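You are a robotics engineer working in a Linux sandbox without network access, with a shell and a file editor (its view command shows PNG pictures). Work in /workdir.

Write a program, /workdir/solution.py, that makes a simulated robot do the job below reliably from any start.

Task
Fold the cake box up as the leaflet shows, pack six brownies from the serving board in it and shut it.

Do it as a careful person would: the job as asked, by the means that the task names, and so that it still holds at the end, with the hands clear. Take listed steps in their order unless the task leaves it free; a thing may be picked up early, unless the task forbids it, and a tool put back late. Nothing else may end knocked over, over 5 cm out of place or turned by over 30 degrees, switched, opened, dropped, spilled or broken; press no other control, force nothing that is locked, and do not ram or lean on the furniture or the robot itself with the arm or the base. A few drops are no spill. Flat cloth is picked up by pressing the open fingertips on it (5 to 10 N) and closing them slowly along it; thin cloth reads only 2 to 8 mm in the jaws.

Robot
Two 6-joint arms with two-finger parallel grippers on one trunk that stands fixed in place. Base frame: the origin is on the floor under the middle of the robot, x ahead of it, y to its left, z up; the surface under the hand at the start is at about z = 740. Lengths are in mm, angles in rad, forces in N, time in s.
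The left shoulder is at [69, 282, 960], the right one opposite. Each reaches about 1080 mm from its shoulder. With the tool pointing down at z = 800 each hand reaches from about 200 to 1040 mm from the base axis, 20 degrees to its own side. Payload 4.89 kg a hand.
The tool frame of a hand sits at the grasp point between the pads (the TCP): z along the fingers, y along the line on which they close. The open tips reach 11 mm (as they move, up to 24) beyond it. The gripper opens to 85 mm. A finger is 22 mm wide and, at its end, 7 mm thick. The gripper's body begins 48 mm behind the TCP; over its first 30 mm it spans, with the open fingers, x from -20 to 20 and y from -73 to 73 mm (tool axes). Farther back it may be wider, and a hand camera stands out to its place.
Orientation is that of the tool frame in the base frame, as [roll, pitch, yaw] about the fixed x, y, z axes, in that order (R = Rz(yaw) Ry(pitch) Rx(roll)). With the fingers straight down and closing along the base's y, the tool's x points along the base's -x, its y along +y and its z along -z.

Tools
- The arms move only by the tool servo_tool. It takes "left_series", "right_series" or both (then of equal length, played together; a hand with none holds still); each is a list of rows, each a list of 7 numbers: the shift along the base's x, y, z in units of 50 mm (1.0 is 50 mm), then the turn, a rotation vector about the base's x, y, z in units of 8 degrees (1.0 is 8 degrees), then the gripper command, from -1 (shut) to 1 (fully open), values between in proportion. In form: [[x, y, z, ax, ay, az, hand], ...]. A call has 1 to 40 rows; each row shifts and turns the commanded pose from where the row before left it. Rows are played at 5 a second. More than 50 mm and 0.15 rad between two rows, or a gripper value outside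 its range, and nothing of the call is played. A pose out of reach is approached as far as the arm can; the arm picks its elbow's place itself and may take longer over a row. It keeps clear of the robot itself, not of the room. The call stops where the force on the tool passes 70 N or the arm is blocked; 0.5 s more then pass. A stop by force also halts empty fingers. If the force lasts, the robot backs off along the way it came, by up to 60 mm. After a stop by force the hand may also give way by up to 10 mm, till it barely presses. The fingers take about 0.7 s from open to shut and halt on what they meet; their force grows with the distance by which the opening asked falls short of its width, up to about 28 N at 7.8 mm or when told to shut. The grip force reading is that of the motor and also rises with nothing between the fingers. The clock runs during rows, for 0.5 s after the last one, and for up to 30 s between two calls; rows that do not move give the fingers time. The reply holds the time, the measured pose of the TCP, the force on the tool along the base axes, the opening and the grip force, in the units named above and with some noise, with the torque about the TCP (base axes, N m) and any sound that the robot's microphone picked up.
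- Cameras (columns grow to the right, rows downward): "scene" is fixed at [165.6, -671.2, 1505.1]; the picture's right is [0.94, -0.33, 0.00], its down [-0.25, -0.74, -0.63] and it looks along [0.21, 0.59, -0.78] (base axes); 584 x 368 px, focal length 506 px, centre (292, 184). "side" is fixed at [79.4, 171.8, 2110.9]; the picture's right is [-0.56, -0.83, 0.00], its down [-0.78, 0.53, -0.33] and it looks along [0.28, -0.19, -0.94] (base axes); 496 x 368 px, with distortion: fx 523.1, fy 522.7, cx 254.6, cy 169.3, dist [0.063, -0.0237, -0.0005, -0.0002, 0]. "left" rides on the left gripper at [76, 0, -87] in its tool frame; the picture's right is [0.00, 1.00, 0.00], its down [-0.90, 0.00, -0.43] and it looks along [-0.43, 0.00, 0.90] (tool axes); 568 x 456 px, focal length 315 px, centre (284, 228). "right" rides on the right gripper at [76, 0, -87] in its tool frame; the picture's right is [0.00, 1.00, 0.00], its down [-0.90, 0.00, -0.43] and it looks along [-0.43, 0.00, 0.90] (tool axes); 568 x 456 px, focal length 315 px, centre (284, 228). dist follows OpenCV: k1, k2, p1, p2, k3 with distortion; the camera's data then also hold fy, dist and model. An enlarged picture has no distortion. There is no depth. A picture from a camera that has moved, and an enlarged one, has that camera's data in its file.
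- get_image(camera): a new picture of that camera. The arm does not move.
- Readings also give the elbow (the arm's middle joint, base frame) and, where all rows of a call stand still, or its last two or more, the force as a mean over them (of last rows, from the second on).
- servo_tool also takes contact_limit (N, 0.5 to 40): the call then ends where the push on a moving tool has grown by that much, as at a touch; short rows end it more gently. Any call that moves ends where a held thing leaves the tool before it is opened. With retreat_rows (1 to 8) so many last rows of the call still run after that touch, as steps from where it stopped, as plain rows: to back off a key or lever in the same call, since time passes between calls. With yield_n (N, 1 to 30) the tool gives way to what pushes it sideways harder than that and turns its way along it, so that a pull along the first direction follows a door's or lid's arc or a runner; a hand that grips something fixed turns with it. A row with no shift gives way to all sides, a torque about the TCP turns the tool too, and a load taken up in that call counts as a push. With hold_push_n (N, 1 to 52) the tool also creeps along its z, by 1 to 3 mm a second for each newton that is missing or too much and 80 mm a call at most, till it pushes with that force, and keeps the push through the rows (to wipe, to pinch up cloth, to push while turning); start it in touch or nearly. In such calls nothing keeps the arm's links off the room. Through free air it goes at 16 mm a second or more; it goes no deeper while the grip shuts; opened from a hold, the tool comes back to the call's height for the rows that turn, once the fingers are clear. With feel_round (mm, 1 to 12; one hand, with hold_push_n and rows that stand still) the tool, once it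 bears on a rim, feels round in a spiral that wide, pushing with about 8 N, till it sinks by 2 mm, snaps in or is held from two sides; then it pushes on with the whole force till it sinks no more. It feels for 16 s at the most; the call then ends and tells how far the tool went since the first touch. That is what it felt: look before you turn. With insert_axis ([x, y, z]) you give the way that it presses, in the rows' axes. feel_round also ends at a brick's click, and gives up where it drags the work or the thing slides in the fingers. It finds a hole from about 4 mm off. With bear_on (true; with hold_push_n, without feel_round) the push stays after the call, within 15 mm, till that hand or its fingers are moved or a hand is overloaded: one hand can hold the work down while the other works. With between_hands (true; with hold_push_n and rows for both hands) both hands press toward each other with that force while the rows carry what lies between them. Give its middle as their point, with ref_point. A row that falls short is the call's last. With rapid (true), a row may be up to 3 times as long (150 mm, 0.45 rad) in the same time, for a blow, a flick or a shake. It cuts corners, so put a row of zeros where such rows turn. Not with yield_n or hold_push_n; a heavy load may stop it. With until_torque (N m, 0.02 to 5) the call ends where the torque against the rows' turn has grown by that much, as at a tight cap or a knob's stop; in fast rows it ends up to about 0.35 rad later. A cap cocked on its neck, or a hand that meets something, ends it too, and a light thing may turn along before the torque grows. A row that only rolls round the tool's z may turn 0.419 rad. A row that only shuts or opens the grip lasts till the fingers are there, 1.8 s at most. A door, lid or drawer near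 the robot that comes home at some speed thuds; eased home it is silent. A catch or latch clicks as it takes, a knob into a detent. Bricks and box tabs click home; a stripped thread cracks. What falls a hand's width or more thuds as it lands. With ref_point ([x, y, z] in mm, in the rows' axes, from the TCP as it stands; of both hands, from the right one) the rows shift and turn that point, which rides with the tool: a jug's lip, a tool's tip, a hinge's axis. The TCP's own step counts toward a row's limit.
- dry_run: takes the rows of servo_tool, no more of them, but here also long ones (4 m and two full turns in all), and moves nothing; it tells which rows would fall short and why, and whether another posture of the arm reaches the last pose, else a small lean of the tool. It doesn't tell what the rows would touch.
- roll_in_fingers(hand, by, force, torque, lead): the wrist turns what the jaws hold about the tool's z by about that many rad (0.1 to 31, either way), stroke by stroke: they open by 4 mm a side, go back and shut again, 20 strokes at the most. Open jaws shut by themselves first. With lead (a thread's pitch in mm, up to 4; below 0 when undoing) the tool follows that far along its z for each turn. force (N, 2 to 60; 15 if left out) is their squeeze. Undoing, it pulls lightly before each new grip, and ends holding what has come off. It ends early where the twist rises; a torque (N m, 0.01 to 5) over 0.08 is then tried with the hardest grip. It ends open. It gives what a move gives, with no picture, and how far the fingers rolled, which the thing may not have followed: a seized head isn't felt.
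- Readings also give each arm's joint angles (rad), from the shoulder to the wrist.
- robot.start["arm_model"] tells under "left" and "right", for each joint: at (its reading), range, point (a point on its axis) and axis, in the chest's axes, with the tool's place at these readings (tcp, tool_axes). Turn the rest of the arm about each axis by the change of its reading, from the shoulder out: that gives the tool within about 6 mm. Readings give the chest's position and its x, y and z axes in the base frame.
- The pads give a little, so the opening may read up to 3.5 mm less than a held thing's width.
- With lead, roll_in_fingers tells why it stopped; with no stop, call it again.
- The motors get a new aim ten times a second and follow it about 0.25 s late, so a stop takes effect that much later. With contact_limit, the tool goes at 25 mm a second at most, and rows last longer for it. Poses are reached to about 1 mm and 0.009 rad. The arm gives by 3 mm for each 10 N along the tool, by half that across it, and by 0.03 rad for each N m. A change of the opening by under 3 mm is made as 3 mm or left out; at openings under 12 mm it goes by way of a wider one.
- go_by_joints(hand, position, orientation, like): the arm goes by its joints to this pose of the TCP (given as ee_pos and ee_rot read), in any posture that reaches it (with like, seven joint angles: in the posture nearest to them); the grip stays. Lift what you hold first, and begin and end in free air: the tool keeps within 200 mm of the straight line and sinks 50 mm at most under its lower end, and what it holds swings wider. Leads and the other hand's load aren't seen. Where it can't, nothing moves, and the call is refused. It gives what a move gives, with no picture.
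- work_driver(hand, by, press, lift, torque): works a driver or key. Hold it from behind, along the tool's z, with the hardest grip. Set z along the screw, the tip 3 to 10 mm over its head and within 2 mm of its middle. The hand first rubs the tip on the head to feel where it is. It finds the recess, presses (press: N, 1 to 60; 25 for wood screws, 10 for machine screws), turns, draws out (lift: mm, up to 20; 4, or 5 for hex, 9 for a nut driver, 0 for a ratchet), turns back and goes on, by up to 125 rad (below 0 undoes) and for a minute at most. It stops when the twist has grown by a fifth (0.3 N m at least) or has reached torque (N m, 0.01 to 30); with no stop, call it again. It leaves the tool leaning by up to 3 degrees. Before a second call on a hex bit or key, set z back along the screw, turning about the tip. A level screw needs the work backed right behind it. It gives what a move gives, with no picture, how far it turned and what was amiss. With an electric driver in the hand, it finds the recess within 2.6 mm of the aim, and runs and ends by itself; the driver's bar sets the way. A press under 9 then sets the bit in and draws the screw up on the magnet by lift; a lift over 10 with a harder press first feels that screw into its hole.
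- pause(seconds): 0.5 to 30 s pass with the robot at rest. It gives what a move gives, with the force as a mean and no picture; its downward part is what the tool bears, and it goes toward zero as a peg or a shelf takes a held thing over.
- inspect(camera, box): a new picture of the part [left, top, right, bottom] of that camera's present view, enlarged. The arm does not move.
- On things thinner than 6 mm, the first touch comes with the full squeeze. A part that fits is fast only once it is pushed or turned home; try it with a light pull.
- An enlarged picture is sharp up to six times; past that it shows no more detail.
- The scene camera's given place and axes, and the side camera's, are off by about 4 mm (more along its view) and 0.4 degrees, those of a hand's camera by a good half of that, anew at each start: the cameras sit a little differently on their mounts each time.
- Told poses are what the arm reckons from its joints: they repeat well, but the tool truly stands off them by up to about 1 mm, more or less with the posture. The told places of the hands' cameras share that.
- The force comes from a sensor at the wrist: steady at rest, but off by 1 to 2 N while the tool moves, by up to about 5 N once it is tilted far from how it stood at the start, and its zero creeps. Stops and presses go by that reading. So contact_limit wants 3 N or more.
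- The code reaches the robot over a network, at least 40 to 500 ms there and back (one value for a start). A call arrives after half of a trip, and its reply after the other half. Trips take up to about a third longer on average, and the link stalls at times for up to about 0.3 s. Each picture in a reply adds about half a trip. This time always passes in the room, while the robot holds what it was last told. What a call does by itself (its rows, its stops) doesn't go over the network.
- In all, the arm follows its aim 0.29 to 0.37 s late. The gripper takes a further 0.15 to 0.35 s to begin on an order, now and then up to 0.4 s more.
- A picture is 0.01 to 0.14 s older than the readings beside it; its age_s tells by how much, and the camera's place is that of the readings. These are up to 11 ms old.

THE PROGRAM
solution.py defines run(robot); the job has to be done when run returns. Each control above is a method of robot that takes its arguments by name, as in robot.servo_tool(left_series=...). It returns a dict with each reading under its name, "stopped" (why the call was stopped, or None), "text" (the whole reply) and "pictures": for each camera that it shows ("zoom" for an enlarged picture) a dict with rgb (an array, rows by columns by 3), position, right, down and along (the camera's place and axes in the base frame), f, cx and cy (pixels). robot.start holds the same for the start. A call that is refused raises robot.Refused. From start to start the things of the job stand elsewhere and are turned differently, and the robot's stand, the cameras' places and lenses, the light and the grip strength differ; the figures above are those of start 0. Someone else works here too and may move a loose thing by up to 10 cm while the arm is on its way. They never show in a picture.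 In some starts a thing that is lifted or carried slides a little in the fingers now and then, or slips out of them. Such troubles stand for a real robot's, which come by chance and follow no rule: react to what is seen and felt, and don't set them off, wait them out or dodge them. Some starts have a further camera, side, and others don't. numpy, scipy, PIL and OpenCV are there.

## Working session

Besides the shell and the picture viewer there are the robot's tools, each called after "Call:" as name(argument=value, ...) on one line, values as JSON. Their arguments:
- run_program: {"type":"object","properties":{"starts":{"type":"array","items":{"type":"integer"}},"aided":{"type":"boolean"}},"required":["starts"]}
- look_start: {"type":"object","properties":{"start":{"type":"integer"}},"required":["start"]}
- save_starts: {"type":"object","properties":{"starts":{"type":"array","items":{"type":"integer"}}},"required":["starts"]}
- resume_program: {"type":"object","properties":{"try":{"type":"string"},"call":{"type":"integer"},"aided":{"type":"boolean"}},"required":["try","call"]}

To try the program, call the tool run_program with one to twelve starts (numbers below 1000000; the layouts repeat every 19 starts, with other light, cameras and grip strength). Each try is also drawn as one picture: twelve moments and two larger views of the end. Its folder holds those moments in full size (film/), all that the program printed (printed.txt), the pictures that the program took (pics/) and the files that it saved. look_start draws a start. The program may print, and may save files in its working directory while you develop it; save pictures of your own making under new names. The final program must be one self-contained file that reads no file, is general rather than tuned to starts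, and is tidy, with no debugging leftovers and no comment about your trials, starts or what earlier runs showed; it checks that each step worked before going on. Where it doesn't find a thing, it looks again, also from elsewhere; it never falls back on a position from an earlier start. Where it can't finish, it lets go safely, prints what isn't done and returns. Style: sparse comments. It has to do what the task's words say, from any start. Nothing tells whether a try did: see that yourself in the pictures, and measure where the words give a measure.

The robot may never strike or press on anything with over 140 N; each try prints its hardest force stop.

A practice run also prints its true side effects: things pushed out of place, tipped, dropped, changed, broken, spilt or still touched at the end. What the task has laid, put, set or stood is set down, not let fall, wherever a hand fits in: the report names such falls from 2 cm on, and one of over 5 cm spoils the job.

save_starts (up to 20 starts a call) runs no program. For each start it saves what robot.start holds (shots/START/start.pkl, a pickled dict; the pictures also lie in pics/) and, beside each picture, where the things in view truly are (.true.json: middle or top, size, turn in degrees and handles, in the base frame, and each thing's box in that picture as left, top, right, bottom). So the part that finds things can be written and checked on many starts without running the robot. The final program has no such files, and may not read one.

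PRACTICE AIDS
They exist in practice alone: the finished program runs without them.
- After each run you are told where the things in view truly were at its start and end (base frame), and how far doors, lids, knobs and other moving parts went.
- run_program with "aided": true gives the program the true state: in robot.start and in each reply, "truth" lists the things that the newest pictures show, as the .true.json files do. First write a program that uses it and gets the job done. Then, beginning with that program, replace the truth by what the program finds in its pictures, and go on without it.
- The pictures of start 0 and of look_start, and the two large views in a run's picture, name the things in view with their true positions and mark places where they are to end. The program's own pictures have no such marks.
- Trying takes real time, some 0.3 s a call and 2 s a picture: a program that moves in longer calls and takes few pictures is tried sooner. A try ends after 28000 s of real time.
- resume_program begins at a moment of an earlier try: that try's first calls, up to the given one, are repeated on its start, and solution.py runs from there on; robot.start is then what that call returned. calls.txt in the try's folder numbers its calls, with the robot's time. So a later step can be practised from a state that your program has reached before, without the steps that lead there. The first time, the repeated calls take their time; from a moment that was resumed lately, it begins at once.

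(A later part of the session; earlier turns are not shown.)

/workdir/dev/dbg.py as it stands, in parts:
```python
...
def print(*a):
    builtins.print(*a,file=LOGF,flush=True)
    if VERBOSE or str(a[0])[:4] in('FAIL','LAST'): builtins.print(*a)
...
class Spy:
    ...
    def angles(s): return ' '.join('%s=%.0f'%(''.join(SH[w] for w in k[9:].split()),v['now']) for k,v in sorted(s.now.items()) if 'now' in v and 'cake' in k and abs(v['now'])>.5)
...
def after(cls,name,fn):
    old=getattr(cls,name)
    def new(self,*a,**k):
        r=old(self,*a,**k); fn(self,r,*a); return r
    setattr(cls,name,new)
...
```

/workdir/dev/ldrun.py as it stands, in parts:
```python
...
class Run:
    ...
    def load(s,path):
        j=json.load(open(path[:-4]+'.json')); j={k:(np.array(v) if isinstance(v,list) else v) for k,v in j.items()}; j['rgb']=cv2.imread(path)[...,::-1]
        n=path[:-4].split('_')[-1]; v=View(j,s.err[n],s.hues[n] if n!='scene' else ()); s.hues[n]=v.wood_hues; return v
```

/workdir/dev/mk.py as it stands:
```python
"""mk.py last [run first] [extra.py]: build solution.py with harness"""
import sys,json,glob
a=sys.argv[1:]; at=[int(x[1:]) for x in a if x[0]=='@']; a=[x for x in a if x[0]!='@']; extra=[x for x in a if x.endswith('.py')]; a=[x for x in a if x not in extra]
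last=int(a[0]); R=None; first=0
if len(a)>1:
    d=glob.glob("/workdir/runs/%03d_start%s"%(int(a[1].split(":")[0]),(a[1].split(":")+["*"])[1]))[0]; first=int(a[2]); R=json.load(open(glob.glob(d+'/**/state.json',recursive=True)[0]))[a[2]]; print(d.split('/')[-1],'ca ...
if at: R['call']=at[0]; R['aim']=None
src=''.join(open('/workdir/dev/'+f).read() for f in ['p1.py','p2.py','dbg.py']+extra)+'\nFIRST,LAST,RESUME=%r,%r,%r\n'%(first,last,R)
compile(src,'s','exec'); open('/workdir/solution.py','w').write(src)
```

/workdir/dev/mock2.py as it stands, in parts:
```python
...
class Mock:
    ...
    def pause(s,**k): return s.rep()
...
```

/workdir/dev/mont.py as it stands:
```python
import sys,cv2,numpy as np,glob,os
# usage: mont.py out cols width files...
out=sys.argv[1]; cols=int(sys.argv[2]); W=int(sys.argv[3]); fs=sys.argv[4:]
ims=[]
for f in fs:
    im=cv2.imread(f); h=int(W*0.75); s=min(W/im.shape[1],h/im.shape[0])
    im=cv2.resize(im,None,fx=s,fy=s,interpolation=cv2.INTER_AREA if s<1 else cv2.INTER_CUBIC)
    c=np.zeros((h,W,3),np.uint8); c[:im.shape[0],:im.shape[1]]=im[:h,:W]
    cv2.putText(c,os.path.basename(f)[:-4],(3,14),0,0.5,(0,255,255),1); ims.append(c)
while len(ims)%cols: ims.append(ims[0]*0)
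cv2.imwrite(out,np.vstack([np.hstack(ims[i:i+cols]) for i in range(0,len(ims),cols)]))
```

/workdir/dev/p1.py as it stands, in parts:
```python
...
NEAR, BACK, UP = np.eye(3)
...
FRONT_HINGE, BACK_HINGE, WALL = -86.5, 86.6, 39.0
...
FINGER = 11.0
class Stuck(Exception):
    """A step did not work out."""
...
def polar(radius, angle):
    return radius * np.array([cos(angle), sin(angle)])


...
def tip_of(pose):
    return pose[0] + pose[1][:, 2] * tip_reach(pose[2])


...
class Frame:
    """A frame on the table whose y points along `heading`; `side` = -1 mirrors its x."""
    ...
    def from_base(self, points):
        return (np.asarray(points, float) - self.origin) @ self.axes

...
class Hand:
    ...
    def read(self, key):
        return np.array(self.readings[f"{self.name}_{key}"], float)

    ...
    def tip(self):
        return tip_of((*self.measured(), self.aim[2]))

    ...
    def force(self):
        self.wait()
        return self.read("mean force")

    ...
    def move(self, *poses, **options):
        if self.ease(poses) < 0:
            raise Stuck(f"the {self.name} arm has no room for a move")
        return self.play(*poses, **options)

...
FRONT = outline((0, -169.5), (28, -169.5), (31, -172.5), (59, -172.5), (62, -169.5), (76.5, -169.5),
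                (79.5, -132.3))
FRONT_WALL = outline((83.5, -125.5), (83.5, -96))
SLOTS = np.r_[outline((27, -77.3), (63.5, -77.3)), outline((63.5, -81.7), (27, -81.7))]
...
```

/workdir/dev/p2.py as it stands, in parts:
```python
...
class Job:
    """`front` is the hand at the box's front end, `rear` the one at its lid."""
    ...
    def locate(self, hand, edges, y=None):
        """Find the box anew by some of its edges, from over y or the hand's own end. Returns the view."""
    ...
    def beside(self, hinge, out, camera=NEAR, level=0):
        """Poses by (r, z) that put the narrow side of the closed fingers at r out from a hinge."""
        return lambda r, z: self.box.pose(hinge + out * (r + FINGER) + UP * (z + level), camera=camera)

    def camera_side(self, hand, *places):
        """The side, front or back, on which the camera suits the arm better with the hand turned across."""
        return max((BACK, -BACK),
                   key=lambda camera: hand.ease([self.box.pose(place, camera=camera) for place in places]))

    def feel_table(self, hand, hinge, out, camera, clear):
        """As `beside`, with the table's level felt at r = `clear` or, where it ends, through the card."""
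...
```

```bash
cd /workdir; cat dev/dbg.py; echo ------; cat dev/e_log.py; echo ------; cat dev/mkstate2.py; echo -----; cat dev/smoke.py | head -30; ls dev | tail -30
```

```text
# ---- harness
np.set_printoptions(precision=1,suppress=True,linewidth=220)
import builtins
LOGF=open('log.txt','w')
def print(*a):
    builtins.print(*a,file=LOGF,flush=True)
    if VERBOSE or str(a[0])[:4] in('FAIL','LAST'): builtins.print(*a)
VERBOSE=False
SH={'left':'L','right':'R','side':'s','front':'f','back':'b','ear':'e','wall':'w','top':'top','inner':'in','lid':'lid','wing':'wg','flap':'flap'}
class Spy:
    def __init__(s,robot,n): s.r=robot; s.n=n; s.start=dict(robot.start); s.Refused=robot.Refused; s.T={}; s.now={}; s.br=[]; s.note(robot.start); s.maxf=0
    def note(s,r):
        t=r.get('truth')
        if t:
            s.now={o['name']:o for o in t}; s.T.update(s.now); s.br=[o for o in t if o['name']=='brownie']
        s.last=r; s.t=r.get('time',s.__dict__.get('t',0))
    def __getattr__(s,k):
        def f(**a):
            r=getattr(s.r,k)(**a); s.n+=1; s.note(r)
            if r.get('stopped') and 'as much as was asked' not in r['stopped']: print('  STOP',s.n,r['stopped'][:110])
            for h in re.findall(r'heard:.*',r.get('text','')): print('  ',s.n,h[:60])
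            return r
        return f
    def angles(s): return ' '.join('%s=%.0f'%(''.join(SH[w] for w in k[9:].split()),v['now']) for k,v in sorted(s.now.items()) if 'now' in v and 'cake' in k and abs(v['now'])>.5)
    def err(s,F):
        b=s.T.get('cake box')
        if not b: return ''
        c=np.array([*b['centre'][:2],740.]); d=F.from_base(c)[:2]+[0,86.6*(cos(b['tilt'])-1)]
        return '%s %.1f'%(d,wrap(b['yaw']+90-F.heading))
def after(cls,name,fn):
    old=getattr(cls,name)
    def new(self,*a,**k):
        r=old(self,*a,**k); fn(self,r,*a); return r
    setattr(cls,name,new)
after(Job,'locate',lambda j,r,h,e,*y:print('  loc',j.robot.n,h.name[0],j.robot.err(j.box),'f%.0f'%firmness(e,find_edges(r,j.box,e,2)[0]),j.robot.angles()))
after(Job,'calibrate',lambda j,r,h,y:print('  cal',h.name[0],h.camera_error[:3],np.degrees(h.camera_error[3:])*10,j.robot.err(j.box)))
after(Job,'fold_panel',lambda j,r,*a:print('  panel',j.robot.n,r,j.robot.angles()))
after(Job,'fold_ear',lambda j,r,*a:print('  ear',j.robot.n,j.robot.angles()))
def fr(F): return (round(float(F.origin[0]),2),round(float(F.origin[1]),2),round(float(F.heading),2),int(F.side))
def state(j): return dict(box=fr(j.box),board=fr(j.board),headroom=j.headroom,err=[np.round(h.camera_error,5).tolist() for h in j.hands],hues=[np.round(h.wood_hues,3).tolist() for h in j.hands],aim=[[np.round(h.aim[0],2).tolist(),np.round(Rotation.from_matrix(h.aim[1]).as_rotvec(),5).tolist(),round(float(h.aim[2]),1)] for h in j.hands])
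def run(robot):
    import traceback,json
    spy=Spy(robot,RESUME['call'] if RESUME else 0)
    if RESUME: spy.start.update(spy.pause(seconds=0.5)); spy.start['arm_model']=RESUME['arm']
    j=Job(spy)
    if RESUME:
        j.box,j.board,j.headroom=Frame(*RESUME['box']),Frame(*RESUME['board']),RESUME['headroom']
        j.front,j.rear=j.hands if j.box.side>0 else j.hands[::-1]
        for h,e in zip(j.hands,RESUME['err']): h.camera_error=np.array(e)
        for h,e in zip(j.hands,RESUME.get('hues',[])): h.wood_hues=e
        for h,a in zip(j.hands,RESUME['aim'] or []): h.aim=(np.array(a[0]),rotation(a[1]),a[2])
    S={}
    try:
        for k,(name,step) in enumerate(j.steps()):
            if FIRST<=k<=LAST:
                step(); print('LAST' if k==LAST else 'DONE',k,name,'call',spy.n,'t%.0f'%spy.t,spy.angles()); S[k+1]=dict(state(j),call=spy.n,arm=spy.start['arm_model'])
    except Exception as e:
        print('FAIL',repr(e),'call',spy.n,spy.angles(),[(f.name,f.lineno) for f in traceback.extract_tb(e.__traceback__) if f.name not in('new','run')])
    json.dump(S,open('state.json','w'))
------

VERBOSE=True
def _log(h,r,*poses):
    j=JOB[0]; spy=h.robot
    if h is not j.front: return
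    spy.get_image(camera='side'); spy.get_image(camera=j.rear.name)
    T=spy.T; g=lambda n:T.get('cake box '+n,{}).get('now',np.nan)
    print('tip',np.round(j.box.from_base(h.tip())[1:]-[FRONT_HINGE,0]).astype(int),'w%.0f/%.0f g%.0f'%(h.read('gripper_width'),h.aim[2],h.read('grasp_force')),'F',np.round(h.read('contact_force')@j.box.axes)[1:].astype(int),'%.0f %.0f %.0f'%(g('front wall'),g('wall top'),g('inner wall')),'y',round(j.box.from_base(T['cake box']['centre'])[1]))
JOB=[]
after(Hand,'play',_log)
after(Job,'__init__',lambda j,r,*a:JOB.append(j))
------
"""mkstate2.py rundir step call picture edges x y heading"""
import sys
exec(open('/workdir/dev/ldrun.py').read())
d,step,call,pic,edges=sys.argv[1:6]; r=Run(d)
start=pickle.load(open('/workdir/shots/%s/start.pkl'%d.split('start')[-1],'rb'))
E=eval(edges); box=Frame(*map(float,sys.argv[6:9]),r.box.side)
for p in pic.split(','):
    box=fit([r.V[p]],search([r.V[p]],E,box,30,range(-6,7,3))[1],E)[0]; print(p,np.round(box.origin,2).tolist(),box.heading)
print({k:(np.round(e[:3],2).tolist(),np.round(np.degrees(e[3:]),2).tolist()) for k,e in r.err.items()})
fr=lambda F:[float(F.origin[0]),float(F.origin[1]),float(F.heading),int(F.side)]
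S=dict(box=fr(box),board=fr(box.shifted(-194,0)),headroom=70 if int(step)<5 else 170,err=[r.err[n].tolist() for n in('left','right')],hues=[np.round(r.hues[n],3).tolist() for n in('left','right')],aim=None,call=int(call),arm=start['arm_model'])
json.dump({step:S},open(d+'/state.json','w'),default=lambda a:a.tolist())
-----
"""run solution.py against a dummy robot that replays the start; catches typos early"""
import pickle,runpy,os,json,numpy as np
os.chdir('/tmp')
class R:
    class Refused(Exception): pass
    def __init__(s):
        s.start=pickle.load(open('/workdir/shots/0/start.pkl','rb')); s.n=0
        s.start['truth']=[dict(name='cake box',centre=[374,-56,742],yaw=175,tilt=0)]
    def __getattr__(s,k):
        def f(**a):
            s.n+=1
            if s.n>12: raise s.Refused('smoke end')
            return dict(s.start,stopped=None,text='')
        return f
runpy.run_path('/workdir/solution.py')['run'](R()); print('smoke ok')
t_foot.py
t_h.py
t_low.py
t_reg.py
t_rim.py
t_st.py
t_sv.py
t_sv2.py
t_sv3.py
t_sv4.py
t_v.py
t_wood.py
t_wood2.py
t_wood3.py
t_wood4.py
tb.py
tb2.py
top.py
tv.py
x_a.py
x_creep.py
x_dent.py
x_dent2.py
x_exp.py
x_pk.py
x_regain.py
x_roll.py
x_shut.py
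x_tr.py
x_v.py
```

```bash
cd /workdir; python dev/mont.py /tmp/a.png 2 800 runs/190_start342/pics/206_left.png runs/190_start342/pics/224_right.png runs/190_start345/pics/139_left.png runs/190_start345/pics/155_left.png; ls runs/190_start342/film runs/190_start345/film
```

```text
runs/190_start342/film:
00_0s.png
01_19s.png
02_55s.png
03_82s.png
04_112s.png
05_141s.png
06_192s.png
07_242s.png
08_304s.png
09_379s.png
10_498s.png
11_595s.png

runs/190_start345/film:
00_0s.png
01_24s.png
02_46s.png
03_76s.png
04_105s.png
05_133s.png
06_159s.png
07_202s.png
08_257s.png
09_323s.png
10_381s.png
11_460s.png
```

View /tmp/a.png

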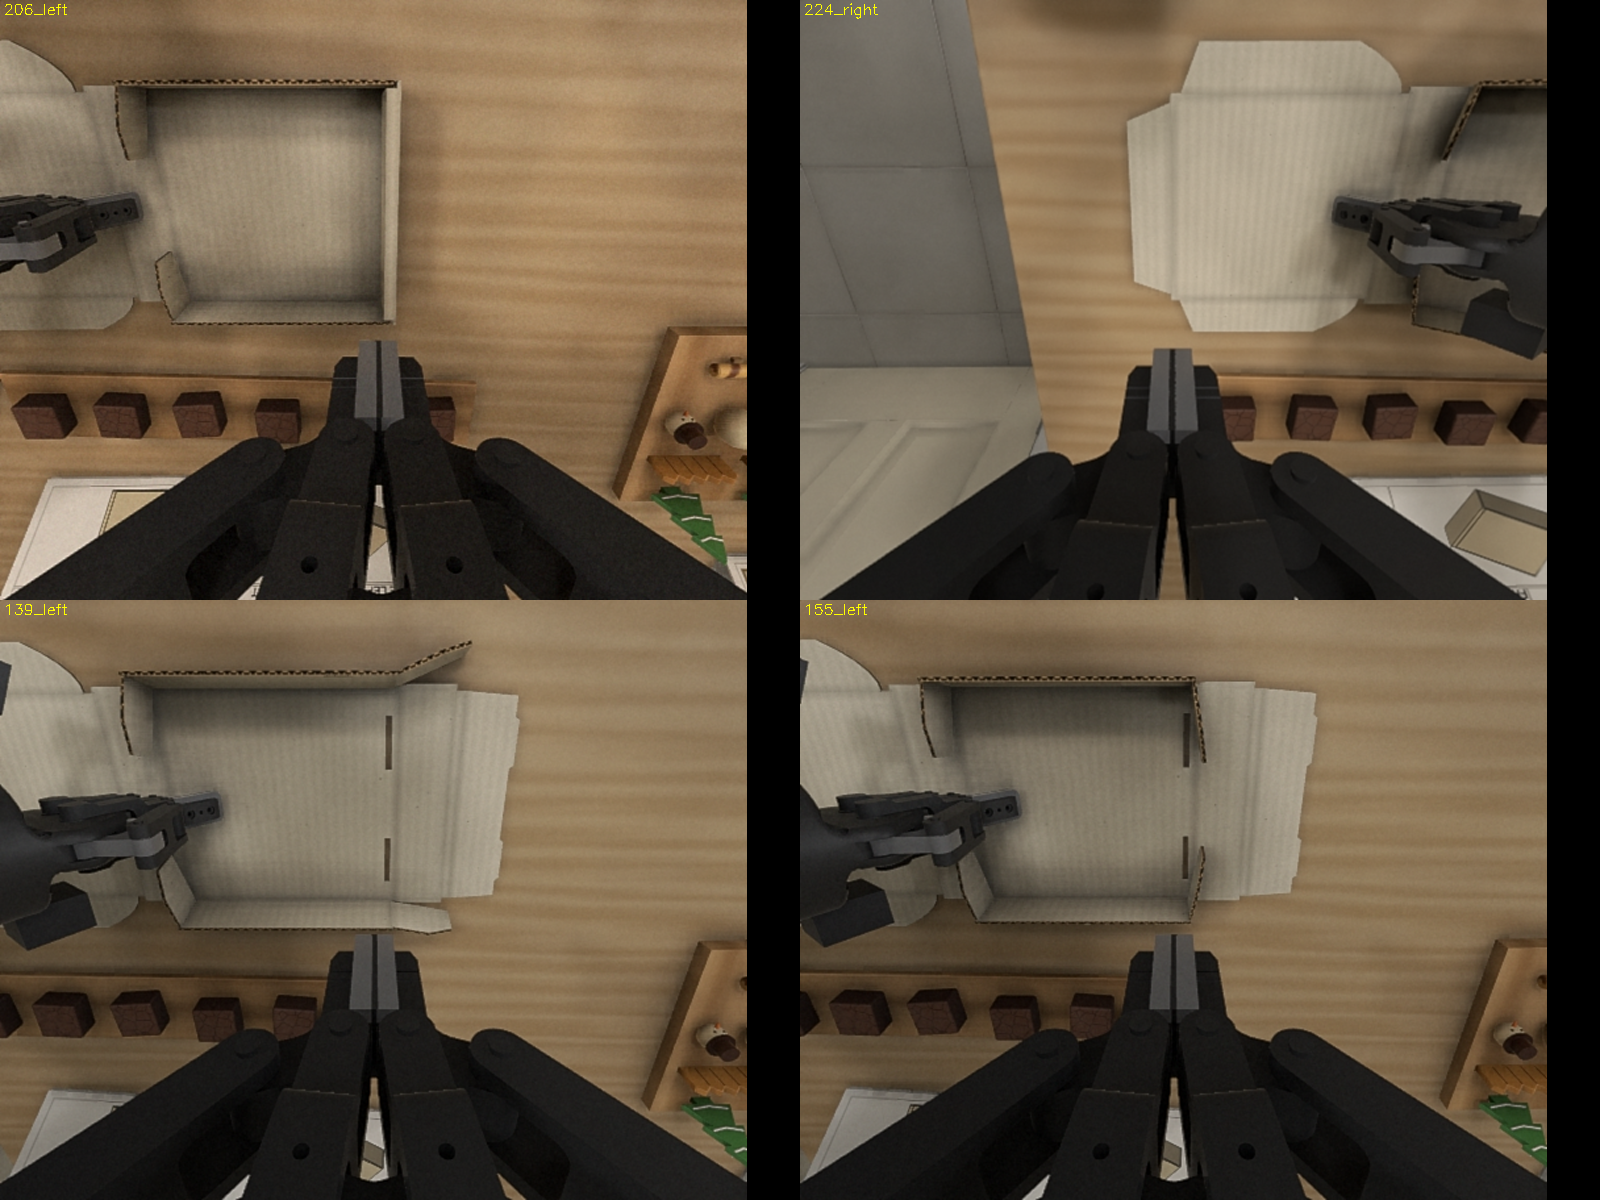

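```bash
cd /workdir; cat dev/ldrun.py; cat dev/e_tmp.py | head -30; python - <<'E'
import json
for p in ['runs/190_start345/pics/155_left.json','runs/190_start342/pics/224_right.json']:
    print(json.load(open(p)))
E
ls shots | tr '\n' ' '
```

```text
"""load a clean run's pictures with the calibration that the program found"""
import sys,json,glob,pickle,os
exec(open('/workdir/dev/p1.py').read()+open('/workdir/dev/p2.py').read())
np.set_printoptions(precision=1,suppress=True,linewidth=200)
class Run:
    def __init__(s,d):
        s.hues={'left':[],'right':[],'scene':[]}; s.err={k:np.zeros(6) for k in s.hues}
        fs=[f for f in sorted(glob.glob(d+'/pics/*.png')) if '/000_' not in f]
        views=[s.load(f) for f in fs[:3]]
        score,blank=search(views,BLANK,Frame(600,0,90),420,range(0,360,3))
        br=[b.origin for v in views for b in find_brownies(v) if np.linalg.norm(b.origin-blank.origin)<500]
        box=Frame(*blank.origin[:2],blank.heading,-np.sign(blank.from_base(np.median(br,0))[0]))
        for k in (3,6):
            n=fs[k][:-4].split('_')[-1]; vs=[s.load(f) for f in fs[k:k+3]]
            box=fit(vs[:1],box,BLANK)[0]; box,s.err[n],_=fit(vs,box,BLANK,calibrate=True)
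        s.box=box; s.V={os.path.basename(f)[:-4]:s.load(f) for f in fs[9:]}
    def load(s,path):
        j=json.load(open(path[:-4]+'.json')); j={k:(np.array(v) if isinstance(v,list) else v) for k,v in j.items()}; j['rgb']=cv2.imread(path)[...,::-1]
        n=path[:-4].split('_')[-1]; v=View(j,s.err[n],s.hues[n] if n!='scene' else ()); s.hues[n]=v.wood_hues; return v

def _peek(j,tag):
    spy=j.robot; spy.T={}
    for c in ('side','scene','left','right'):
        try: spy.get_image(camera=c)
        except spy.Refused: pass
        if 'cake box wall top' in spy.T or 'cake box inner wall' in spy.T: break
    g=lambda n:spy.T.get('cake box '+n,{}).get('now',np.nan)
    builtins.print(tag,spy.n,'%.0f %.0f %.0f'%(g('front wall'),g('wall top'),g('inner wall')),spy.err(j.box),end='; ')
def _exp(j):
    hand=j.front
    j.locate(hand,RIM,0); _peek(j,'before')
    at=[0,Y,42]
    camera=j.camera_side(hand,at) if CROSS else NEAR
    r=j.hold(hand,j.box.pose(at,camera=camera),30); builtins.print(r,j.box.from_base(hand.tip()),hand.read('contact_force'),end='; ')
    _peek(j,'held'); hand.wait(); _peek(j,'held'); hand.wait(); _peek(j,'held')
    hand.let_go(); _peek(j,'after')
    j.locate(j.front,RIM,0); _peek(j,'end')
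Job.pack=_exp
Y=-73; CROSS=1
{'position': [650.4, 205.8, 1062.8], 'right': [0.7212, 0.6928, -0.0015], 'down': [0.6267, -0.6515, 0.4275], 'along': [0.2951, -0.3092, -0.904], 'f': 315.0, 'cx': 284.0, 'cy': 228.0, 'age_s': 0.032}
{'position': [281.4, -231.0, 1060.0], 'right': [0.0039, 1.0, 0.0023], 'down': [0.9013, -0.0045, 0.4332], 'along': [0.4332, 0.0003, -0.9013], 'f': 315.0, 'cx': 284.0, 'cy': 228.0, 'age_s': 0.038}
0 1 10 11 12 13 14 15 16 17 18 19 2 20 21 210 214 22 23 24 25 26 27 28 29 3 30 308 31 316 32 321 33 34 35 36 37 38 39 4 40 41 42 43 44 45 46 47 48 49 5 50 5000 5001 5002 5003 5004 5005 5006 5007 5008 5009 5010 5011 5012 5013 5014 5015 5016 5017 5018 5019 5020 5021 5022 5023 5024 5025 5026 5027 5028 5029 5030 5031 5032 5033 5034 5035 5036 5037 5038 5039 5040 5041 5042 5043 5044 5045 5046 5047 5048 5049 5050 5051 5052 5053 5054 5055 5056 5057 5058 5059 5060 5061 5062 5063 5064 5065 5066 5067 5068 5069 5070 5071 5072 5073 5074 5075 5076 5077 5078 5079 5080 5081 5082 5083 5084 5085 5086 5087 5088 5089 5090 5091 5092 5093 5094 5095 5096 5097 5098 5099 51 52 53 54 55 56 57 58 6 7 8 8098 9 
```

Call:
save_starts(starts=[342,345])

```text
shots/342: start.pkl, pics/000_scene.true.json, pics/000_right.true.json, pics/000_left.true.json, pics/000_side.true.json
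shots/345: start.pkl, pics/000_scene.true.json, pics/000_right.true.json, pics/000_left.true.json, pics/000_side.true.json
```

```bash
cd /workdir; python dev/mkstate2.py runs/190_start345 3 123 155_left 'np.r_[FRONT,SLOTS,FRONT_WALL]' 646 105 -136; python dev/mkstate2.py runs/190_start342 5 193 224_right 'LID' 353 62 -87
cat > dev/e_s1.py <<'E'

VERBOSE=True
def _feel(j,at,hand,hinge,out,camera,clear):
    print('feel: level %.2f'%(j.box.from_base(tip_of(at(0,0)))[2]),'touch tip',TOUCH[-2:], 'cam',camera)
after(Job,'feel_table',_feel)
TOUCH=[]
after(Hand,'touch',lambda h,r,*a:TOUCH.append((r,np.round(JOB[0].box.from_base(h.tip()),2).tolist(),np.round(h.read('contact_force'),1).tolist())))
JOB=[]
after(Job,'__init__',lambda j,r,*a:JOB.append(j))
def _lift(self):
    hand = self.front
    camera = self.camera_side(hand, [0, -190, 0], [0, -150, 30])
    at = self.feel_table(hand, BACK * FRONT_HINGE, -BACK, camera, 90)
    for p in [(90,.3),(87,.3),(84,.2),(82,.2),(80,.1),(78,0),(76,0),*(polar(76-.15*a,a) for a in (2,5,10,15))]:
        hand.move(at(*p),step=4,rest=1)
        f=hand.force()@self.box.axes; t=self.box.from_base(hand.tip())
        print(np.round(p,1),'tip r %.1f z %.2f'%(FRONT_HINGE-t[1]-FINGER,t[2]),'F',f)
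    hand.move(at(92,48),at(95,70)); self.locate(hand,np.r_[FRONT,SLOTS,FRONT_WALL])
    raise Stuck('end')
Job.lift_front_edge=_lift
E
python dev/mk.py 3 190:345 3 e_s1.py
```

```text
155_left [647.69, 105.78, 740.0] -135.97545359208053
{'left': ([-1.11, 1.29, -0.95], [0.0, 0.08, 0.04]), 'right': ([1.47, 0.38, -2.71], [0.05, -0.31, -0.16]), 'scene': ([0.0, 0.0, 0.0], [0.0, 0.0, 0.0])}
224_right [354.0, 56.55, 740.0] -90.04621799279421
{'left': ([-0.83, -0.97, -0.41], [-0.19, -0.15, -0.04]), 'right': ([2.1, -1.04, 1.73], [0.18, -0.2, -0.15]), 'scene': ([0.0, 0.0, 0.0], [0.0, 0.0, 0.0])}
190_start345 call 123
```

Call:
resume_program(try="190_start345", call=123, aided=true)

```text
start 345: the program ran to its end; ended at 355 s after 29 calls; force stops 0; side effects: brownie box is still touched; picture: runs/192_start345/film.png
truly, at the start (base frame, mm): cake box middle [659.0, 134.0, 741.0], turned 113.0 degrees; brownie middle [728.0, -92.0, 759.0], turned -136.0 degrees; cake box inside top [658.0, 133.0, 743.0], turned 113.0 degrees; brownie middle [671.0, -136.0, 759.0], turned -132.0 degrees; brownie middle [779.0, -40.0, 759.0], turned -141.0 degrees; brownie middle [569.0, -238.0, 759.0], turned -135.0 degrees; brownie middle [620.0, -187.0, 759.0], turned -139.0 degrees; brownie middle [830.0, 11.0, 759.0], turned -134.0 degrees; cake box right side middle [620.0, 227.0, 741.0], turned to 0.0 degrees (shut 90.0, open 0.0); leaflet middle [879.0, -260.0, 873.0], turned -141.0 degrees; cake box right back ear middle [523.0, 186.0, 741.0], turned to 0.0 degrees (shut 90.0, open 0.0); cake box right front ear middle [719.0, 269.0, 741.0], turned to 0.0 degrees (shut 90.0, open 0.0); serving board middle [701.0, -115.0, 744.0], turned -137.0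 degrees; cake box back wall middle [562.0, 93.0, 741.0], turned to -0.0 degrees (shut 90.0, open 0.0); cake box front wall middle [757.0, 175.0, 741.0], turned to -0.0 degrees (shut 90.0, open 0.0); cake box wall top middle [778.0, 184.0, 741.0], turned to 0.0 degrees (shut 90.0, open 0.0)
truly, at the end (base frame, mm): cake box middle [647.0, 105.0, 741.0], turned 134.0 degrees; brownie middle [728.0, -92.0, 759.0], turned -136.0 degrees; cake box inside top [646.0, 104.0, 743.0], turned 134.0 degrees; brownie middle [671.0, -136.0, 759.0], turned -132.0 degrees; brownie middle [779.0, -40.0, 759.0], turned -141.0 degrees; brownie middle [569.0, -238.0, 759.0], turned -135.0 degrees; brownie middle [620.0, -187.0, 759.0], turned -139.0 degrees; brownie middle [830.0, 11.0, 759.0], turned -134.0 degrees; cake box back wall middle [570.0, 31.0, 741.0], turned to 0.5 degrees (shut 90.0, open 0.0); cake box right back ear middle [542.0, 88.0, 761.0], turned to 80.7 degrees (shut 90.0, open 0.0); cake box left back ear middle [626.0, 1.0, 762.0], turned to 79.7 degrees (shut 90.0, open 0.0); cake box right side middle [590.0, 164.0, 761.0], turned to 87.8 degrees (shut 90.0, open 0.0); cake box left side middle [704.0, 45.0, 761.0], turned to 85.7 degrees (shut 90.0, open 0.0); cake box lid middle [497.0, -39.0, 742.0], turned to -0.4 degrees (shut 90.0, open 0.0); cake box right front ear middle [669.0, 208.0, 762.0], turned to 80.0 degrees (shut 90.0, open 0.0); cake box left front ear middle [751.0, 123.0, 763.0], turned to 78.7 degrees (shut 90.0, open 0.0)
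truly, parts that move: cake box right side turns from 90 (shut) to 0 (open) degrees: 0 at the start, 0 to 151.4 on the way, 87.8 at the end; cake box right back ear turns from 90 (shut) to 0 (open) degrees: 0 at the start, -47.1 to 157.2 on the way, 80.7 at the end; cake box right front ear turns from 90 (shut) to 0 (open) degrees: 0 at the start, -47.1 to 156 on the way, 80 at the end; cake box back wall turns from 90 (shut) to 0 (open) degrees: -0 at the start, -0 to 0.5 on the way, 0.5 at the end; cake box front wall turns from 90 (shut) to 0 (open) degrees: -0 at the start, -0.1 to 5 on the way, 0.3 at the end; cake box wall top turns from 90 (shut) to 0 (open) degrees: 0 at the start, -0.4 to 10.9 on the way, -0.4 at the end; cake box right lid wing turns from 90 (shut) to 0 (open) degrees: 0 at the start, 0 to 0 on the way, 0 at the end; cake box left lid wing turns from 90 (shut) to 0 (open) degrees: 0 at the start, 0 to 0.1 on the way, 0.1 at the end
feel: level -0.40 touch tip [(True, [-0.28, -187.1, -0.4], [1.2, -0.9, 0.4])] cam [0. 1. 0.]
[90.   0.3] tip r 90.0 z 0.10 F [-0.7  0.6  0. ]
[87.   0.3] tip r 87.3 z -0.40 F [ 0.5  0.3 -0.4]
[84.   0.2] tip r 84.6 z -0.50 F [ 0.5  0.6 -0.1]
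[82.   0.2] tip r 82.5 z -0.20 F [ 0.  -0.1  0.3]
[80.   0.1] tip r 82.1 z -0.20 F [-1.1 -3.3  0.1]
[78  0] tip r 82.0 z -0.10 F [-0.3 -7.6 -0.2]
[76  0] tip r 81.5 z 0.40 F [  0.5 -11.7  -0.7]
[75.7  2.6] tip r 81.3 z 3.40 F [ -0.7 -11.6  -1.2]
[75.   6.6] tip r 80.9 z 7.70 F [ -0.7 -12.6  -0.3]
[73.4 12.9] tip r 79.8 z 13.50 F [ -1.9 -13.    0.7]
[71.2 19.1] tip r 77.2 z 21.50 F [ -0.2 -12.6   1.4]
  loc 152 l [-0.2  0.4] -0.0 f34 Lbe=80 Lfe=79 Ls=86 Rbe=81 Rfe=80 Rs=88
FAIL Stuck('end') call 152 Lbe=80 Lfe=79 Ls=86 Rbe=81 Rfe=80 Rs=88 [('roll_front', 978), ('crease_front', 941), ('_lift', 1417)]
```

```bash
cd /workdir; cat > dev/e_s2.py <<'E'

VERBOSE=True
def _feel(j,at,hand,hinge,out,camera,clear):
    print('feel: level %.2f'%(j.box.from_base(tip_of(at(0,0)))[2]),'touch tip',TOUCH[-1:], 'cam',camera)
after(Job,'feel_table',_feel)
TOUCH=[]
after(Hand,'touch',lambda h,r,*a:TOUCH.append((r,np.round(JOB[0].box.from_base(h.tip()),2).tolist(),np.round(h.read('contact_force'),1).tolist())))
JOB=[]
after(Job,'__init__',lambda j,r,*a:JOB.append(j))
def _lift(self):
    hand = self.front
    camera = self.camera_side(hand, [0, -190, 0], [0, -150, 30])
    at = self.feel_table(hand, BACK * FRONT_HINGE, -BACK, camera, 90)
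    def log(tag):
        f=hand.force()@self.box.axes; t=self.box.from_base(hand.tip()); self.robot.get_image(camera='side')
        print(tag,'tip r %.1f z %.2f'%(FRONT_HINGE-t[1]-FINGER,t[2]),'F',f,self.robot.angles())
    for last in (10,20,30,40):
        hand.move(at(90, 0.3), at(76, 0), *(at(*polar(76 - 0.15 * a, a)) for a in range(5, last+1, 5)),step=4)
        log(last)
        hand.move(at(92, 48), at(90, 3), step=8); log('back')
    raise Stuck('end')
Job.lift_front_edge=_lift
E
python dev/mk.py 3 190:345 3 e_s2.py
```

```text
190_start345 call 123
```

Call:
resume_program(try="190_start345", call=123, aided=true)

```text
start 345: the program ran to its end; ended at 361 s after 28 calls; force stops 0; side effects: brownie box is still touched; picture: runs/193_start345/film.png
truly, at the start (base frame, mm): cake box middle [659.0, 134.0, 741.0], turned 113.0 degrees; brownie middle [728.0, -92.0, 759.0], turned -136.0 degrees; cake box inside top [658.0, 133.0, 743.0], turned 113.0 degrees; brownie middle [671.0, -136.0, 759.0], turned -132.0 degrees; brownie middle [779.0, -40.0, 759.0], turned -141.0 degrees; brownie middle [569.0, -238.0, 759.0], turned -135.0 degrees; brownie middle [620.0, -187.0, 759.0], turned -139.0 degrees; brownie middle [830.0, 11.0, 759.0], turned -134.0 degrees; cake box right side middle [620.0, 227.0, 741.0], turned to 0.0 degrees (shut 90.0, open 0.0); leaflet middle [879.0, -260.0, 873.0], turned -141.0 degrees; cake box right back ear middle [523.0, 186.0, 741.0], turned to 0.0 degrees (shut 90.0, open 0.0); cake box right front ear middle [719.0, 269.0, 741.0], turned to 0.0 degrees (shut 90.0, open 0.0); serving board middle [701.0, -115.0, 744.0], turned -137.0 degrees; cake box back wall middle [562.0, 93.0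, 741.0], turned to -0.0 degrees (shut 90.0, open 0.0); cake box front wall middle [757.0, 175.0, 741.0], turned to -0.0 degrees (shut 90.0, open 0.0); cake box wall top middle [778.0, 184.0, 741.0], turned to 0.0 degrees (shut 90.0, open 0.0)
truly, at the end (base frame, mm): cake box middle [647.0, 105.0, 741.0], turned 134.0 degrees; brownie middle [728.0, -92.0, 759.0], turned -136.0 degrees; cake box inside top [646.0, 104.0, 743.0], turned 134.0 degrees; brownie middle [671.0, -136.0, 759.0], turned -132.0 degrees; brownie middle [779.0, -40.0, 759.0], turned -141.0 degrees; brownie middle [569.0, -238.0, 759.0], turned -135.0 degrees; brownie middle [620.0, -187.0, 759.0], turned -139.0 degrees; brownie middle [830.0, 11.0, 759.0], turned -134.0 degrees; cake box inner wall middle [755.0, 209.0, 753.0], turned to 0.2 degrees (shut 90.0, open 0.0); cake box back wall middle [570.0, 31.0, 741.0], turned to 0.5 degrees (shut 90.0, open 0.0); cake box right back ear middle [543.0, 88.0, 761.0], turned to 80.7 degrees (shut 90.0, open 0.0); cake box wall top middle [740.0, 194.0, 746.0], turned to 13.6 degrees (shut 90.0, open 0.0); cake box left back ear middle [626.0, 1.0, 762.0], turned to 79.6 degrees (shut 90.0, open 0.0); cake box front wall middle [724.0, 179.0, 743.0], turned to 4.8 degrees (shut 90.0, open 0.0); cake box right side middle [590.0, 164.0, 761.0], turned to 87.8 degrees (shut 90.0, open 0.0); cake box left side middle [704.0, 45.0, 761.0], turned to 85.7 degrees (shut 90.0, open 0.0)
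truly, parts that move: cake box right side turns from 90 (shut) to 0 (open) degrees: 0 at the start, 0 to 87.9 on the way, 87.8 at the end; cake box right back ear turns from 90 (shut) to 0 (open) degrees: 0 at the start, 0 to 80.8 on the way, 80.7 at the end; cake box right front ear turns from 90 (shut) to 0 (open) degrees: 0 at the start, 0 to 80.1 on the way, 80 at the end; cake box back wall turns from 90 (shut) to 0 (open) degrees: -0 at the start, -0 to 0.5 on the way, 0.5 at the end; cake box front wall turns from 90 (shut) to 0 (open) degrees: -0 at the start, -0.1 to 20.3 on the way, 4.8 at the end; cake box wall top turns from 90 (shut) to 0 (open) degrees: 0 at the start, 0 to 32.9 on the way, 13.6 at the end; cake box left back ear turns from 90 (shut) to 0 (open) degrees: 79.7 at the start, 79.6 to 79.7 on the way, 79.6 at the end; cake box left side turns from 90 (shut) to 0 (open) degrees: 85.7 at the start, 85.7 to 85.7 on the way, 85.7 at the end
feel: level -0.20 touch tip [(True, [0.15, -187.38, -0.2], [0.7, -1.6, 1.1])] cam [0. 1. 0.]
10 tip r 79.7 z 14.80 F [ -0.3 -14.4   1.2] fw=4 inw=6 Lbe=80 Ls=86 Rbe=81 Rs=88 wtop=7
back tip r 90.0 z 3.30 F [ 0.4  0.2 -0.7] Lbe=80 Ls=86 Rbe=81 Rs=88
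20 tip r 74.9 z 27.00 F [ -0.1 -11.9   2.2] fw=7 inw=13 Lbe=80 Ls=86 Rbe=81 Rs=88 wtop=14
back tip r 90.6 z 3.00 F [-0.2  0.5  0. ] fw=1 Lbe=80 Ls=86 Rbe=81 Rs=88
30 tip r 66.1 z 38.00 F [ 0.1 -6.6  2.2] fw=8 inw=14 Lbe=80 Rbe=81 Rfe=80 Rs=88 wtop=30
back tip r 90.9 z 3.10 F [-0.1  0.8 -0.6] Lbe=80 Ls=86 Rbe=81 Rs=88 wtop=11
40 tip r 55.9 z 44.70 F [-1.5 -3.7 -0.4] fw=20 inw=12 Lbe=80 Lfe=79 Rbe=81 Rfe=80 wtop=33
back tip r 91.0 z 2.40 F [-0.5  0.9  0.7] fw=5 Lbe=80 Ls=86 Rbe=81 Rs=88 wtop=14
FAIL Stuck('end') call 151 fw=5 Lbe=80 Ls=86 Rbe=81 Rs=88 wtop=14 [('roll_front', 978), ('crease_front', 941), ('_lift', 1419)]
```

```bash
cd /workdir; cat > solution.py <<'E'
def run(robot):
    print(robot.start['text'][:900])
    r=robot.pause(seconds=0.6); print(r['text'][:600])
E
```

```text
(no output)
```

Call:
resume_program(try="190_start345", call=125)

```text
start 345: the program ran to its end; ended at 324 s after 1 calls; force stops 0; side effects: brownie box is still touched; picture: runs/194_start345/film.png
truly, at the start (base frame, mm): cake box middle [659.0, 134.0, 741.0], turned 113.0 degrees; brownie middle [728.0, -92.0, 759.0], turned -136.0 degrees; cake box inside top [658.0, 133.0, 743.0], turned 113.0 degrees; brownie middle [671.0, -136.0, 759.0], turned -132.0 degrees; brownie middle [779.0, -40.0, 759.0], turned -141.0 degrees; brownie middle [569.0, -238.0, 759.0], turned -135.0 degrees; brownie middle [620.0, -187.0, 759.0], turned -139.0 degrees; brownie middle [830.0, 11.0, 759.0], turned -134.0 degrees; cake box right side middle [620.0, 227.0, 741.0], turned to 0.0 degrees (shut 90.0, open 0.0); leaflet middle [879.0, -260.0, 873.0], turned -141.0 degrees; cake box right back ear middle [523.0, 186.0, 741.0], turned to 0.0 degrees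 (shut 90.0, open 0.0); cake box right front ear middle [719.0, 269.0, 741.0], turned to 0.0 degrees (shut 90.0, open 0.0); serving board middle [701.0, -115.0, 744.0], turned -137.0 degrees; cake box back wall middle [562.0, 93.0, 741.0], turned to -0.0 degrees (shut 90.0, open 0.0); cake box front wall middle [757.0, 175.0, 741.0], turned to -0.0 degrees (shut 90.0, open 0.0); cake box wall top middle [778.0, 184.0, 741.0], turned to 0.0 degrees (shut 90.0, open 0.0)
truly, at the end (base frame, mm): cake box middle [647.0, 105.0, 741.0], turned 134.0 degrees; brownie middle [728.0, -92.0, 759.0], turned -136.0 degrees; cake box inside top [646.0, 104.0, 743.0], turned 134.0 degrees; brownie middle [671.0, -136.0, 759.0], turned -132.0 degrees; brownie middle [779.0, -40.0, 759.0], turned -141.0 degrees; brownie middle [569.0, -238.0, 759.0], turned -135.0 degrees; brownie middle [620.0, -187.0, 759.0], turned -139.0 degrees; brownie middle [830.0, 11.0, 759.0], turned -134.0 degrees; cake box inner wall middle [756.0, 210.0, 742.0], turned to -0.0 degrees (shut 90.0, open 0.0); cake box back wall middle [570.0, 32.0, 741.0], turned to 0.4 degrees (shut 90.0, open 0.0); cake box right back ear middle [543.0, 88.0, 761.0], turned to 80.8 degrees (shut 90.0, open 0.0); cake box wall top middle [740.0, 195.0, 742.0], turned to 0.0 degrees (shut 90.0, open 0.0); cake box left back ear middle [627.0, 1.0, 762.0], turned to 79.7 degrees (shut 90.0, open 0.0); cake box front wall middle [724.0, 179.0, 741.0], turned to -0.1 degrees (shut 90.0, open 0.0); cake box right side middle [590.0, 164.0, 761.0], turned to 87.9 degrees (shut 90.0, open 0.0); cake box left side middle [705.0, 45.0, 761.0], turned to 85.7 degrees (shut 90.0, open 0.0)
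truly, parts that move: cake box right side turns from 90 (shut) to 0 (open) degrees: 0 at the start, 0 to 87.9 on the way, 87.9 at the end; cake box right back ear turns from 90 (shut) to 0 (open) degrees: 0 at the start, 0 to 80.8 on the way, 80.8 at the end; cake box right front ear turns from 90 (shut) to 0 (open) degrees: 0 at the start, 0 to 80.1 on the way, 80.1 at the end; cake box back wall turns from 90 (shut) to 0 (open) degrees: -0 at the start, -0 to 0.4 on the way, 0.4 at the end; cake box front wall turns from 90 (shut) to 0 (open) degrees: -0 at the start, -0.1 to -0 on the way, -0.1 at the end; cake box wall top turns from 90 (shut) to 0 (open) degrees: 0 at the start, 0 to 0 on the way, 0 at the end; cake box left back ear turns from 90 (shut) to 0 (open) degrees: 79.7 at the start, 79.7 to 79.7 on the way, 79.7 at the end; cake box left side turns from 90 (shut) to 0 (open) degrees: 85.7 at the start, 85.7 to 85.7 on the way, 85.7 at the end
time: 323.3
left_ee_pos: [783.3, 237.0, 763.4]
left_ee_rot: [-3.138, -0.004, -2.374]
left_contact_force: [-0.9, -0.5, 0.3]
left_moment: [0.08, -0.16, 0.01]
left_gripper_width: 0.0
left_grasp_force: 31.9
left_joint angles: [0.066, 0.853, 0.0, 1.358, 2.21, 1.566, 0.834]
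left_elbow: [379.1, 392.0, 1238.9]
right_ee_pos: [599.8, 60.9, 763.1]
right_ee_rot: [2.531, 0.005, 2.334]
right_contact_force: [-1.2, -2.2, 39.4]
right_still pressing with: 40
right_moment: [0.25, -0.05, 0.06]
right_gripper_width: 0.0
right_grasp_force: 31.4
right_joint angles: [0.489, 0.808, 0.0, 1.861, 3.262, 1.419, 1.342]
right_elbow: [328.1, -268.9, 1254.0]
left joints allow a turn about the tool's z of: [3.84, -2.094]
chest position: [-0.8, -0.0, 959.9]
chest axes: [[1.0, 0.0, 0.0009], [0.0, 1.0, 0.0001], [-0.0009, -0.0001, 1.0]]
stopped in row 6 (left hand): the force on the tool changed by as much as was asked; the c
time: 324.4
left_ee_pos: [784.0, 237.2, 763.5]
left_ee_rot: [-3.14, -0.005, -2.374]
left_contact_force: [-0.8, -0.8, 0.3]
left_mean force: [-0.93, -0.92, 0.49]
left_moment: [0.1, -0.06, 0.01]
left_gripper_width: 0.0
left_grasp_force: 32.1
left_joint angles: [0.065, 0.855, 0.0, 1.354, 2.208, 1.566, 0.834]
left_elbow: [380.0, 392.0, 1239.1]
right_ee_pos: [599.8, 60.9, 763.1]
right_ee_rot: [2.531, 0.005, 2.334]
right_contact_force: [-1.0, -2.4, 39.8]
right_mean force: [-1.21, -2.38, 39.37]
right_still pressing with: 40
right_moment: [0.26, -0.01, 0.07]
right_gripper_width: 0.0
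right_grasp_force:
```

Call:
resume_program(try="190_start342", call=195)

```text
start 342: the program ran to its end; ended at 526 s after 1 calls; force stops 0; side effects: brownie box lid is still touched; picture: runs/195_start342/film.png
truly, at the start (base frame, mm): cake box middle [374.0, -56.0, 742.0], turned 175.0 degrees; brownie middle [551.0, 113.0, 759.0], turned -96.0 degrees; cake box inside top [373.0, -57.0, 743.0], turned 175.0 degrees; brownie middle [552.0, 40.0, 759.0], turned -91.0 degrees; brownie middle [551.0, 185.0, 759.0], turned -89.0 degrees; brownie middle [545.0, -175.0, 759.0], turned -90.0 degrees; brownie middle [544.0, -31.0, 759.0], turned -87.0 degrees; brownie middle [544.0, -103.0, 759.0], turned -94.0 degrees; leaflet middle [737.0, -6.0, 873.0], turned -89.0 degrees; serving board middle [550.0, 5.0, 744.0], turned -92.0 degrees; snowman head middle [553.0, 413.0, 767.0], turned -90.0 degrees; fir tree middle [649.0, 438.0, 790.0], turned -90.0 degrees; cake box left front ear middle [484.0, 42.0, 742.0], turned to -0.0 degrees (shut 90.0, open 0.0); fence panel middle [605.0, 438.0, 766.0], turned -90.0 degrees; cake box left lid wing middle [446.0, -273.0, 741.0], turned to 0.0 degrees (shut 90.0, open 0.0); cake box inner wall middle [387.0, 95.0, 742.0], turned to 0.0 degrees (shut 90.0, open 0.0)
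truly, at the end (base frame, mm): cake box middle [355.0, 47.0, 784.0], turned 180.0 degrees; brownie middle [551.0, 113.0, 759.0], turned -96.0 degrees; cake box inside top [355.0, 45.0, 784.0], turned 180.0 degrees; brownie middle [552.0, 40.0, 759.0], turned -91.0 degrees; brownie middle [551.0, 185.0, 759.0], turned -89.0 degrees; brownie middle [545.0, -175.0, 759.0], turned -90.0 degrees; brownie middle [544.0, -31.0, 759.0], turned -87.0 degrees; brownie middle [544.0, -103.0, 759.0], turned -94.0 degrees; cake box right lid wing middle [262.0, -151.0, 742.0], turned to 0.7 degrees (shut 90.0, open 0.0); cake box back wall middle [354.0, -48.0, 741.0], turned to 29.2 degrees (shut 90.0, open 0.0); cake box lid middle [354.0, -149.0, 741.0], turned to 0.0 degrees (shut 90.0, open 0.0); cake box left back ear middle [414.0, -39.0, 759.0], turned to 80.9 degrees (shut 90.0, open 0.0); cake box right back ear middle [294.0, -38.0, 759.0], turned to 80.7 degrees (shut 90.0, open 0.0); cake box left lid wing middle [430.0, -152.0, 756.0], turned to 93.5 degrees (shut 90.0, open 0.0); cake box lid flap middle [353.0, -246.0, 742.0], turned to 0.2 degrees (shut 90.0, open 0.0); cake box left side middle [437.0, 37.0, 801.0], turned to 88.5 degrees (shut 90.0, open 0.0)
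truly, parts that move: cake box left front ear turns from 90 (shut) to 0 (open) degrees: -0 at the start, -41.9 to 152.3 on the way, 89.5 at the end; cake box left lid wing turns from 90 (shut) to 0 (open) degrees: 0 at the start, 0 to 172 on the way, 93.5 at the end; cake box inner wall turns from 90 (shut) to 0 (open) degrees: 0 at the start, -0.8 to 108.6 on the way, 96.8 at the end; cake box left back ear turns from 90 (shut) to 0 (open) degrees: 0 at the start, -41.8 to 156.1 on the way, 80.9 at the end; cake box lid flap turns from 90 (shut) to 0 (open) degrees: -0 at the start, -0 to 0.2 on the way, 0.2 at the end; cake box wall top turns from 90 (shut) to 0 (open) degrees: 0 at the start, 0 to 99.7 on the way, 82.1 at the end; cake box lid turns from 90 (shut) to 0 (open) degrees: 0.1 at the start, -1.2 to 0.9 on the way, 0 at the end; cake box front wall turns from 90 (shut) to 0 (open) degrees: -0 at the start, -0.1 to 91.4 on the way, 89.3 at the end
time: 524.1
left_ee_pos: [353.6, -91.9, 763.3]
left_ee_rot: [-2.55, 0.009, 3.14]
left_contact_force: [-1.5, 6.0, 47.3]
left_still pressing with: 50
left_moment: [-0.24, 0.27, 0.03]
left_gripper_width: 0.0
left_grasp_force: 28.4
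left_joint angles: [0.627, 0.635, 0.0, 2.213, 3.227, 1.105, 0.712]
left_elbow: [260.2, 266.9, 1302.0]
right_ee_pos: [228.7, -163.7, 765.7]
right_ee_rot: [3.141, 0.0, -3.14]
right_contact_force: [0.4, -0.1, -0.4]
right_moment: [-0.01, 0.05, 0.03]
right_gripper_width: 0.0
right_grasp_force: 32.3
right_joint angles: [0.534, 0.138, 0.0, 2.697, 2.834, 1.571, 0.532]
right_elbow: [107.2, -383.9, 1380.9]
right joints allow a turn about the tool's z of: [2.443, -3.491]
chest position: [-1.1, 0.1, 960.0]
chest axes: [[1.0, 0.0, 0.0013], [0.0, 1.0, -0.0001], [-0.0013, 0.0001, 1.0]]
stopped in row 6 (right hand): the force on the tool changed by as much as was asked; the comm
time: 525.7
left_ee_pos: [353.9, -91.8, 764.6]
left_ee_rot: [-2.545, 0.007, 3.138]
left_contact_force: [0.0, -0.1, 4.1]
left_mean force: [-0.65, 0.58, 3.88]
left_moment: [-0.17, 0.15, -0.07]
left_gripper_width: 0.0
left_grasp_force: 28.6
left_joint angles: [0.623, 0.632, 0.0, 2.217, 3.229, 1.1, 0.712]
left_elbow: [260.0, 267.9, 1303.1]
right_ee_pos: [229.6, -163.8, 763.8]
right_ee_rot: [3.14, 0.0, -3.14]
right_contact_force: [0.3, 0.0, 0.7]
right_mean force: [0.19, -0.19, 1.0]
right_moment: [-0.03, 0.03, 0.04]
right_gripper_width: 0.0
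right_grasp_force: 31.9
right_joint angles: [0.534, 0.145,
```

```bash
cd /workdir; cat > dev/e_s3.py <<'E'

VERBOSE=True
def run(robot):
    R=RESUME
    start=dict(robot.start); start['arm_model']=R['arm']
    class W:
        def __getattr__(s,k): return getattr(robot,k)
    w=W(); w.start=start
    j=Job(w); j.box=Frame(*R['box']); j.front,j.rear=j.hands
    hand=j.front; at=j.beside(BACK*FRONT_HINGE,-BACK,BACK,-0.3)
    def log(tag,f):
        t=j.box.from_base(hand.tip())
        print(tag,'tip x %.1f r %.1f z %.2f'%(t[0],FRONT_HINGE-t[1]-FINGER,t[2]),'F',f@j.box.axes,hand.other.read('contact_force'))
    log('start',hand.read('contact_force'))
    hand.aim=at(90,3)
    hand.move(at(90, 0.3), at(76, 0), *(at(*polar(76 - 0.15 * a, a)) for a in range(5, 11, 5)),step=4)
    log('10',hand.read('contact_force')); log('10',hand.force())
    print([ (o['name'],o['now']) for o in robot.get_image(camera='side')['truth'] if 'wall' in o['name']])
E
python dev/mk.py 3 190:345 3 e_s3.py
```

```text
190_start345 call 123
```

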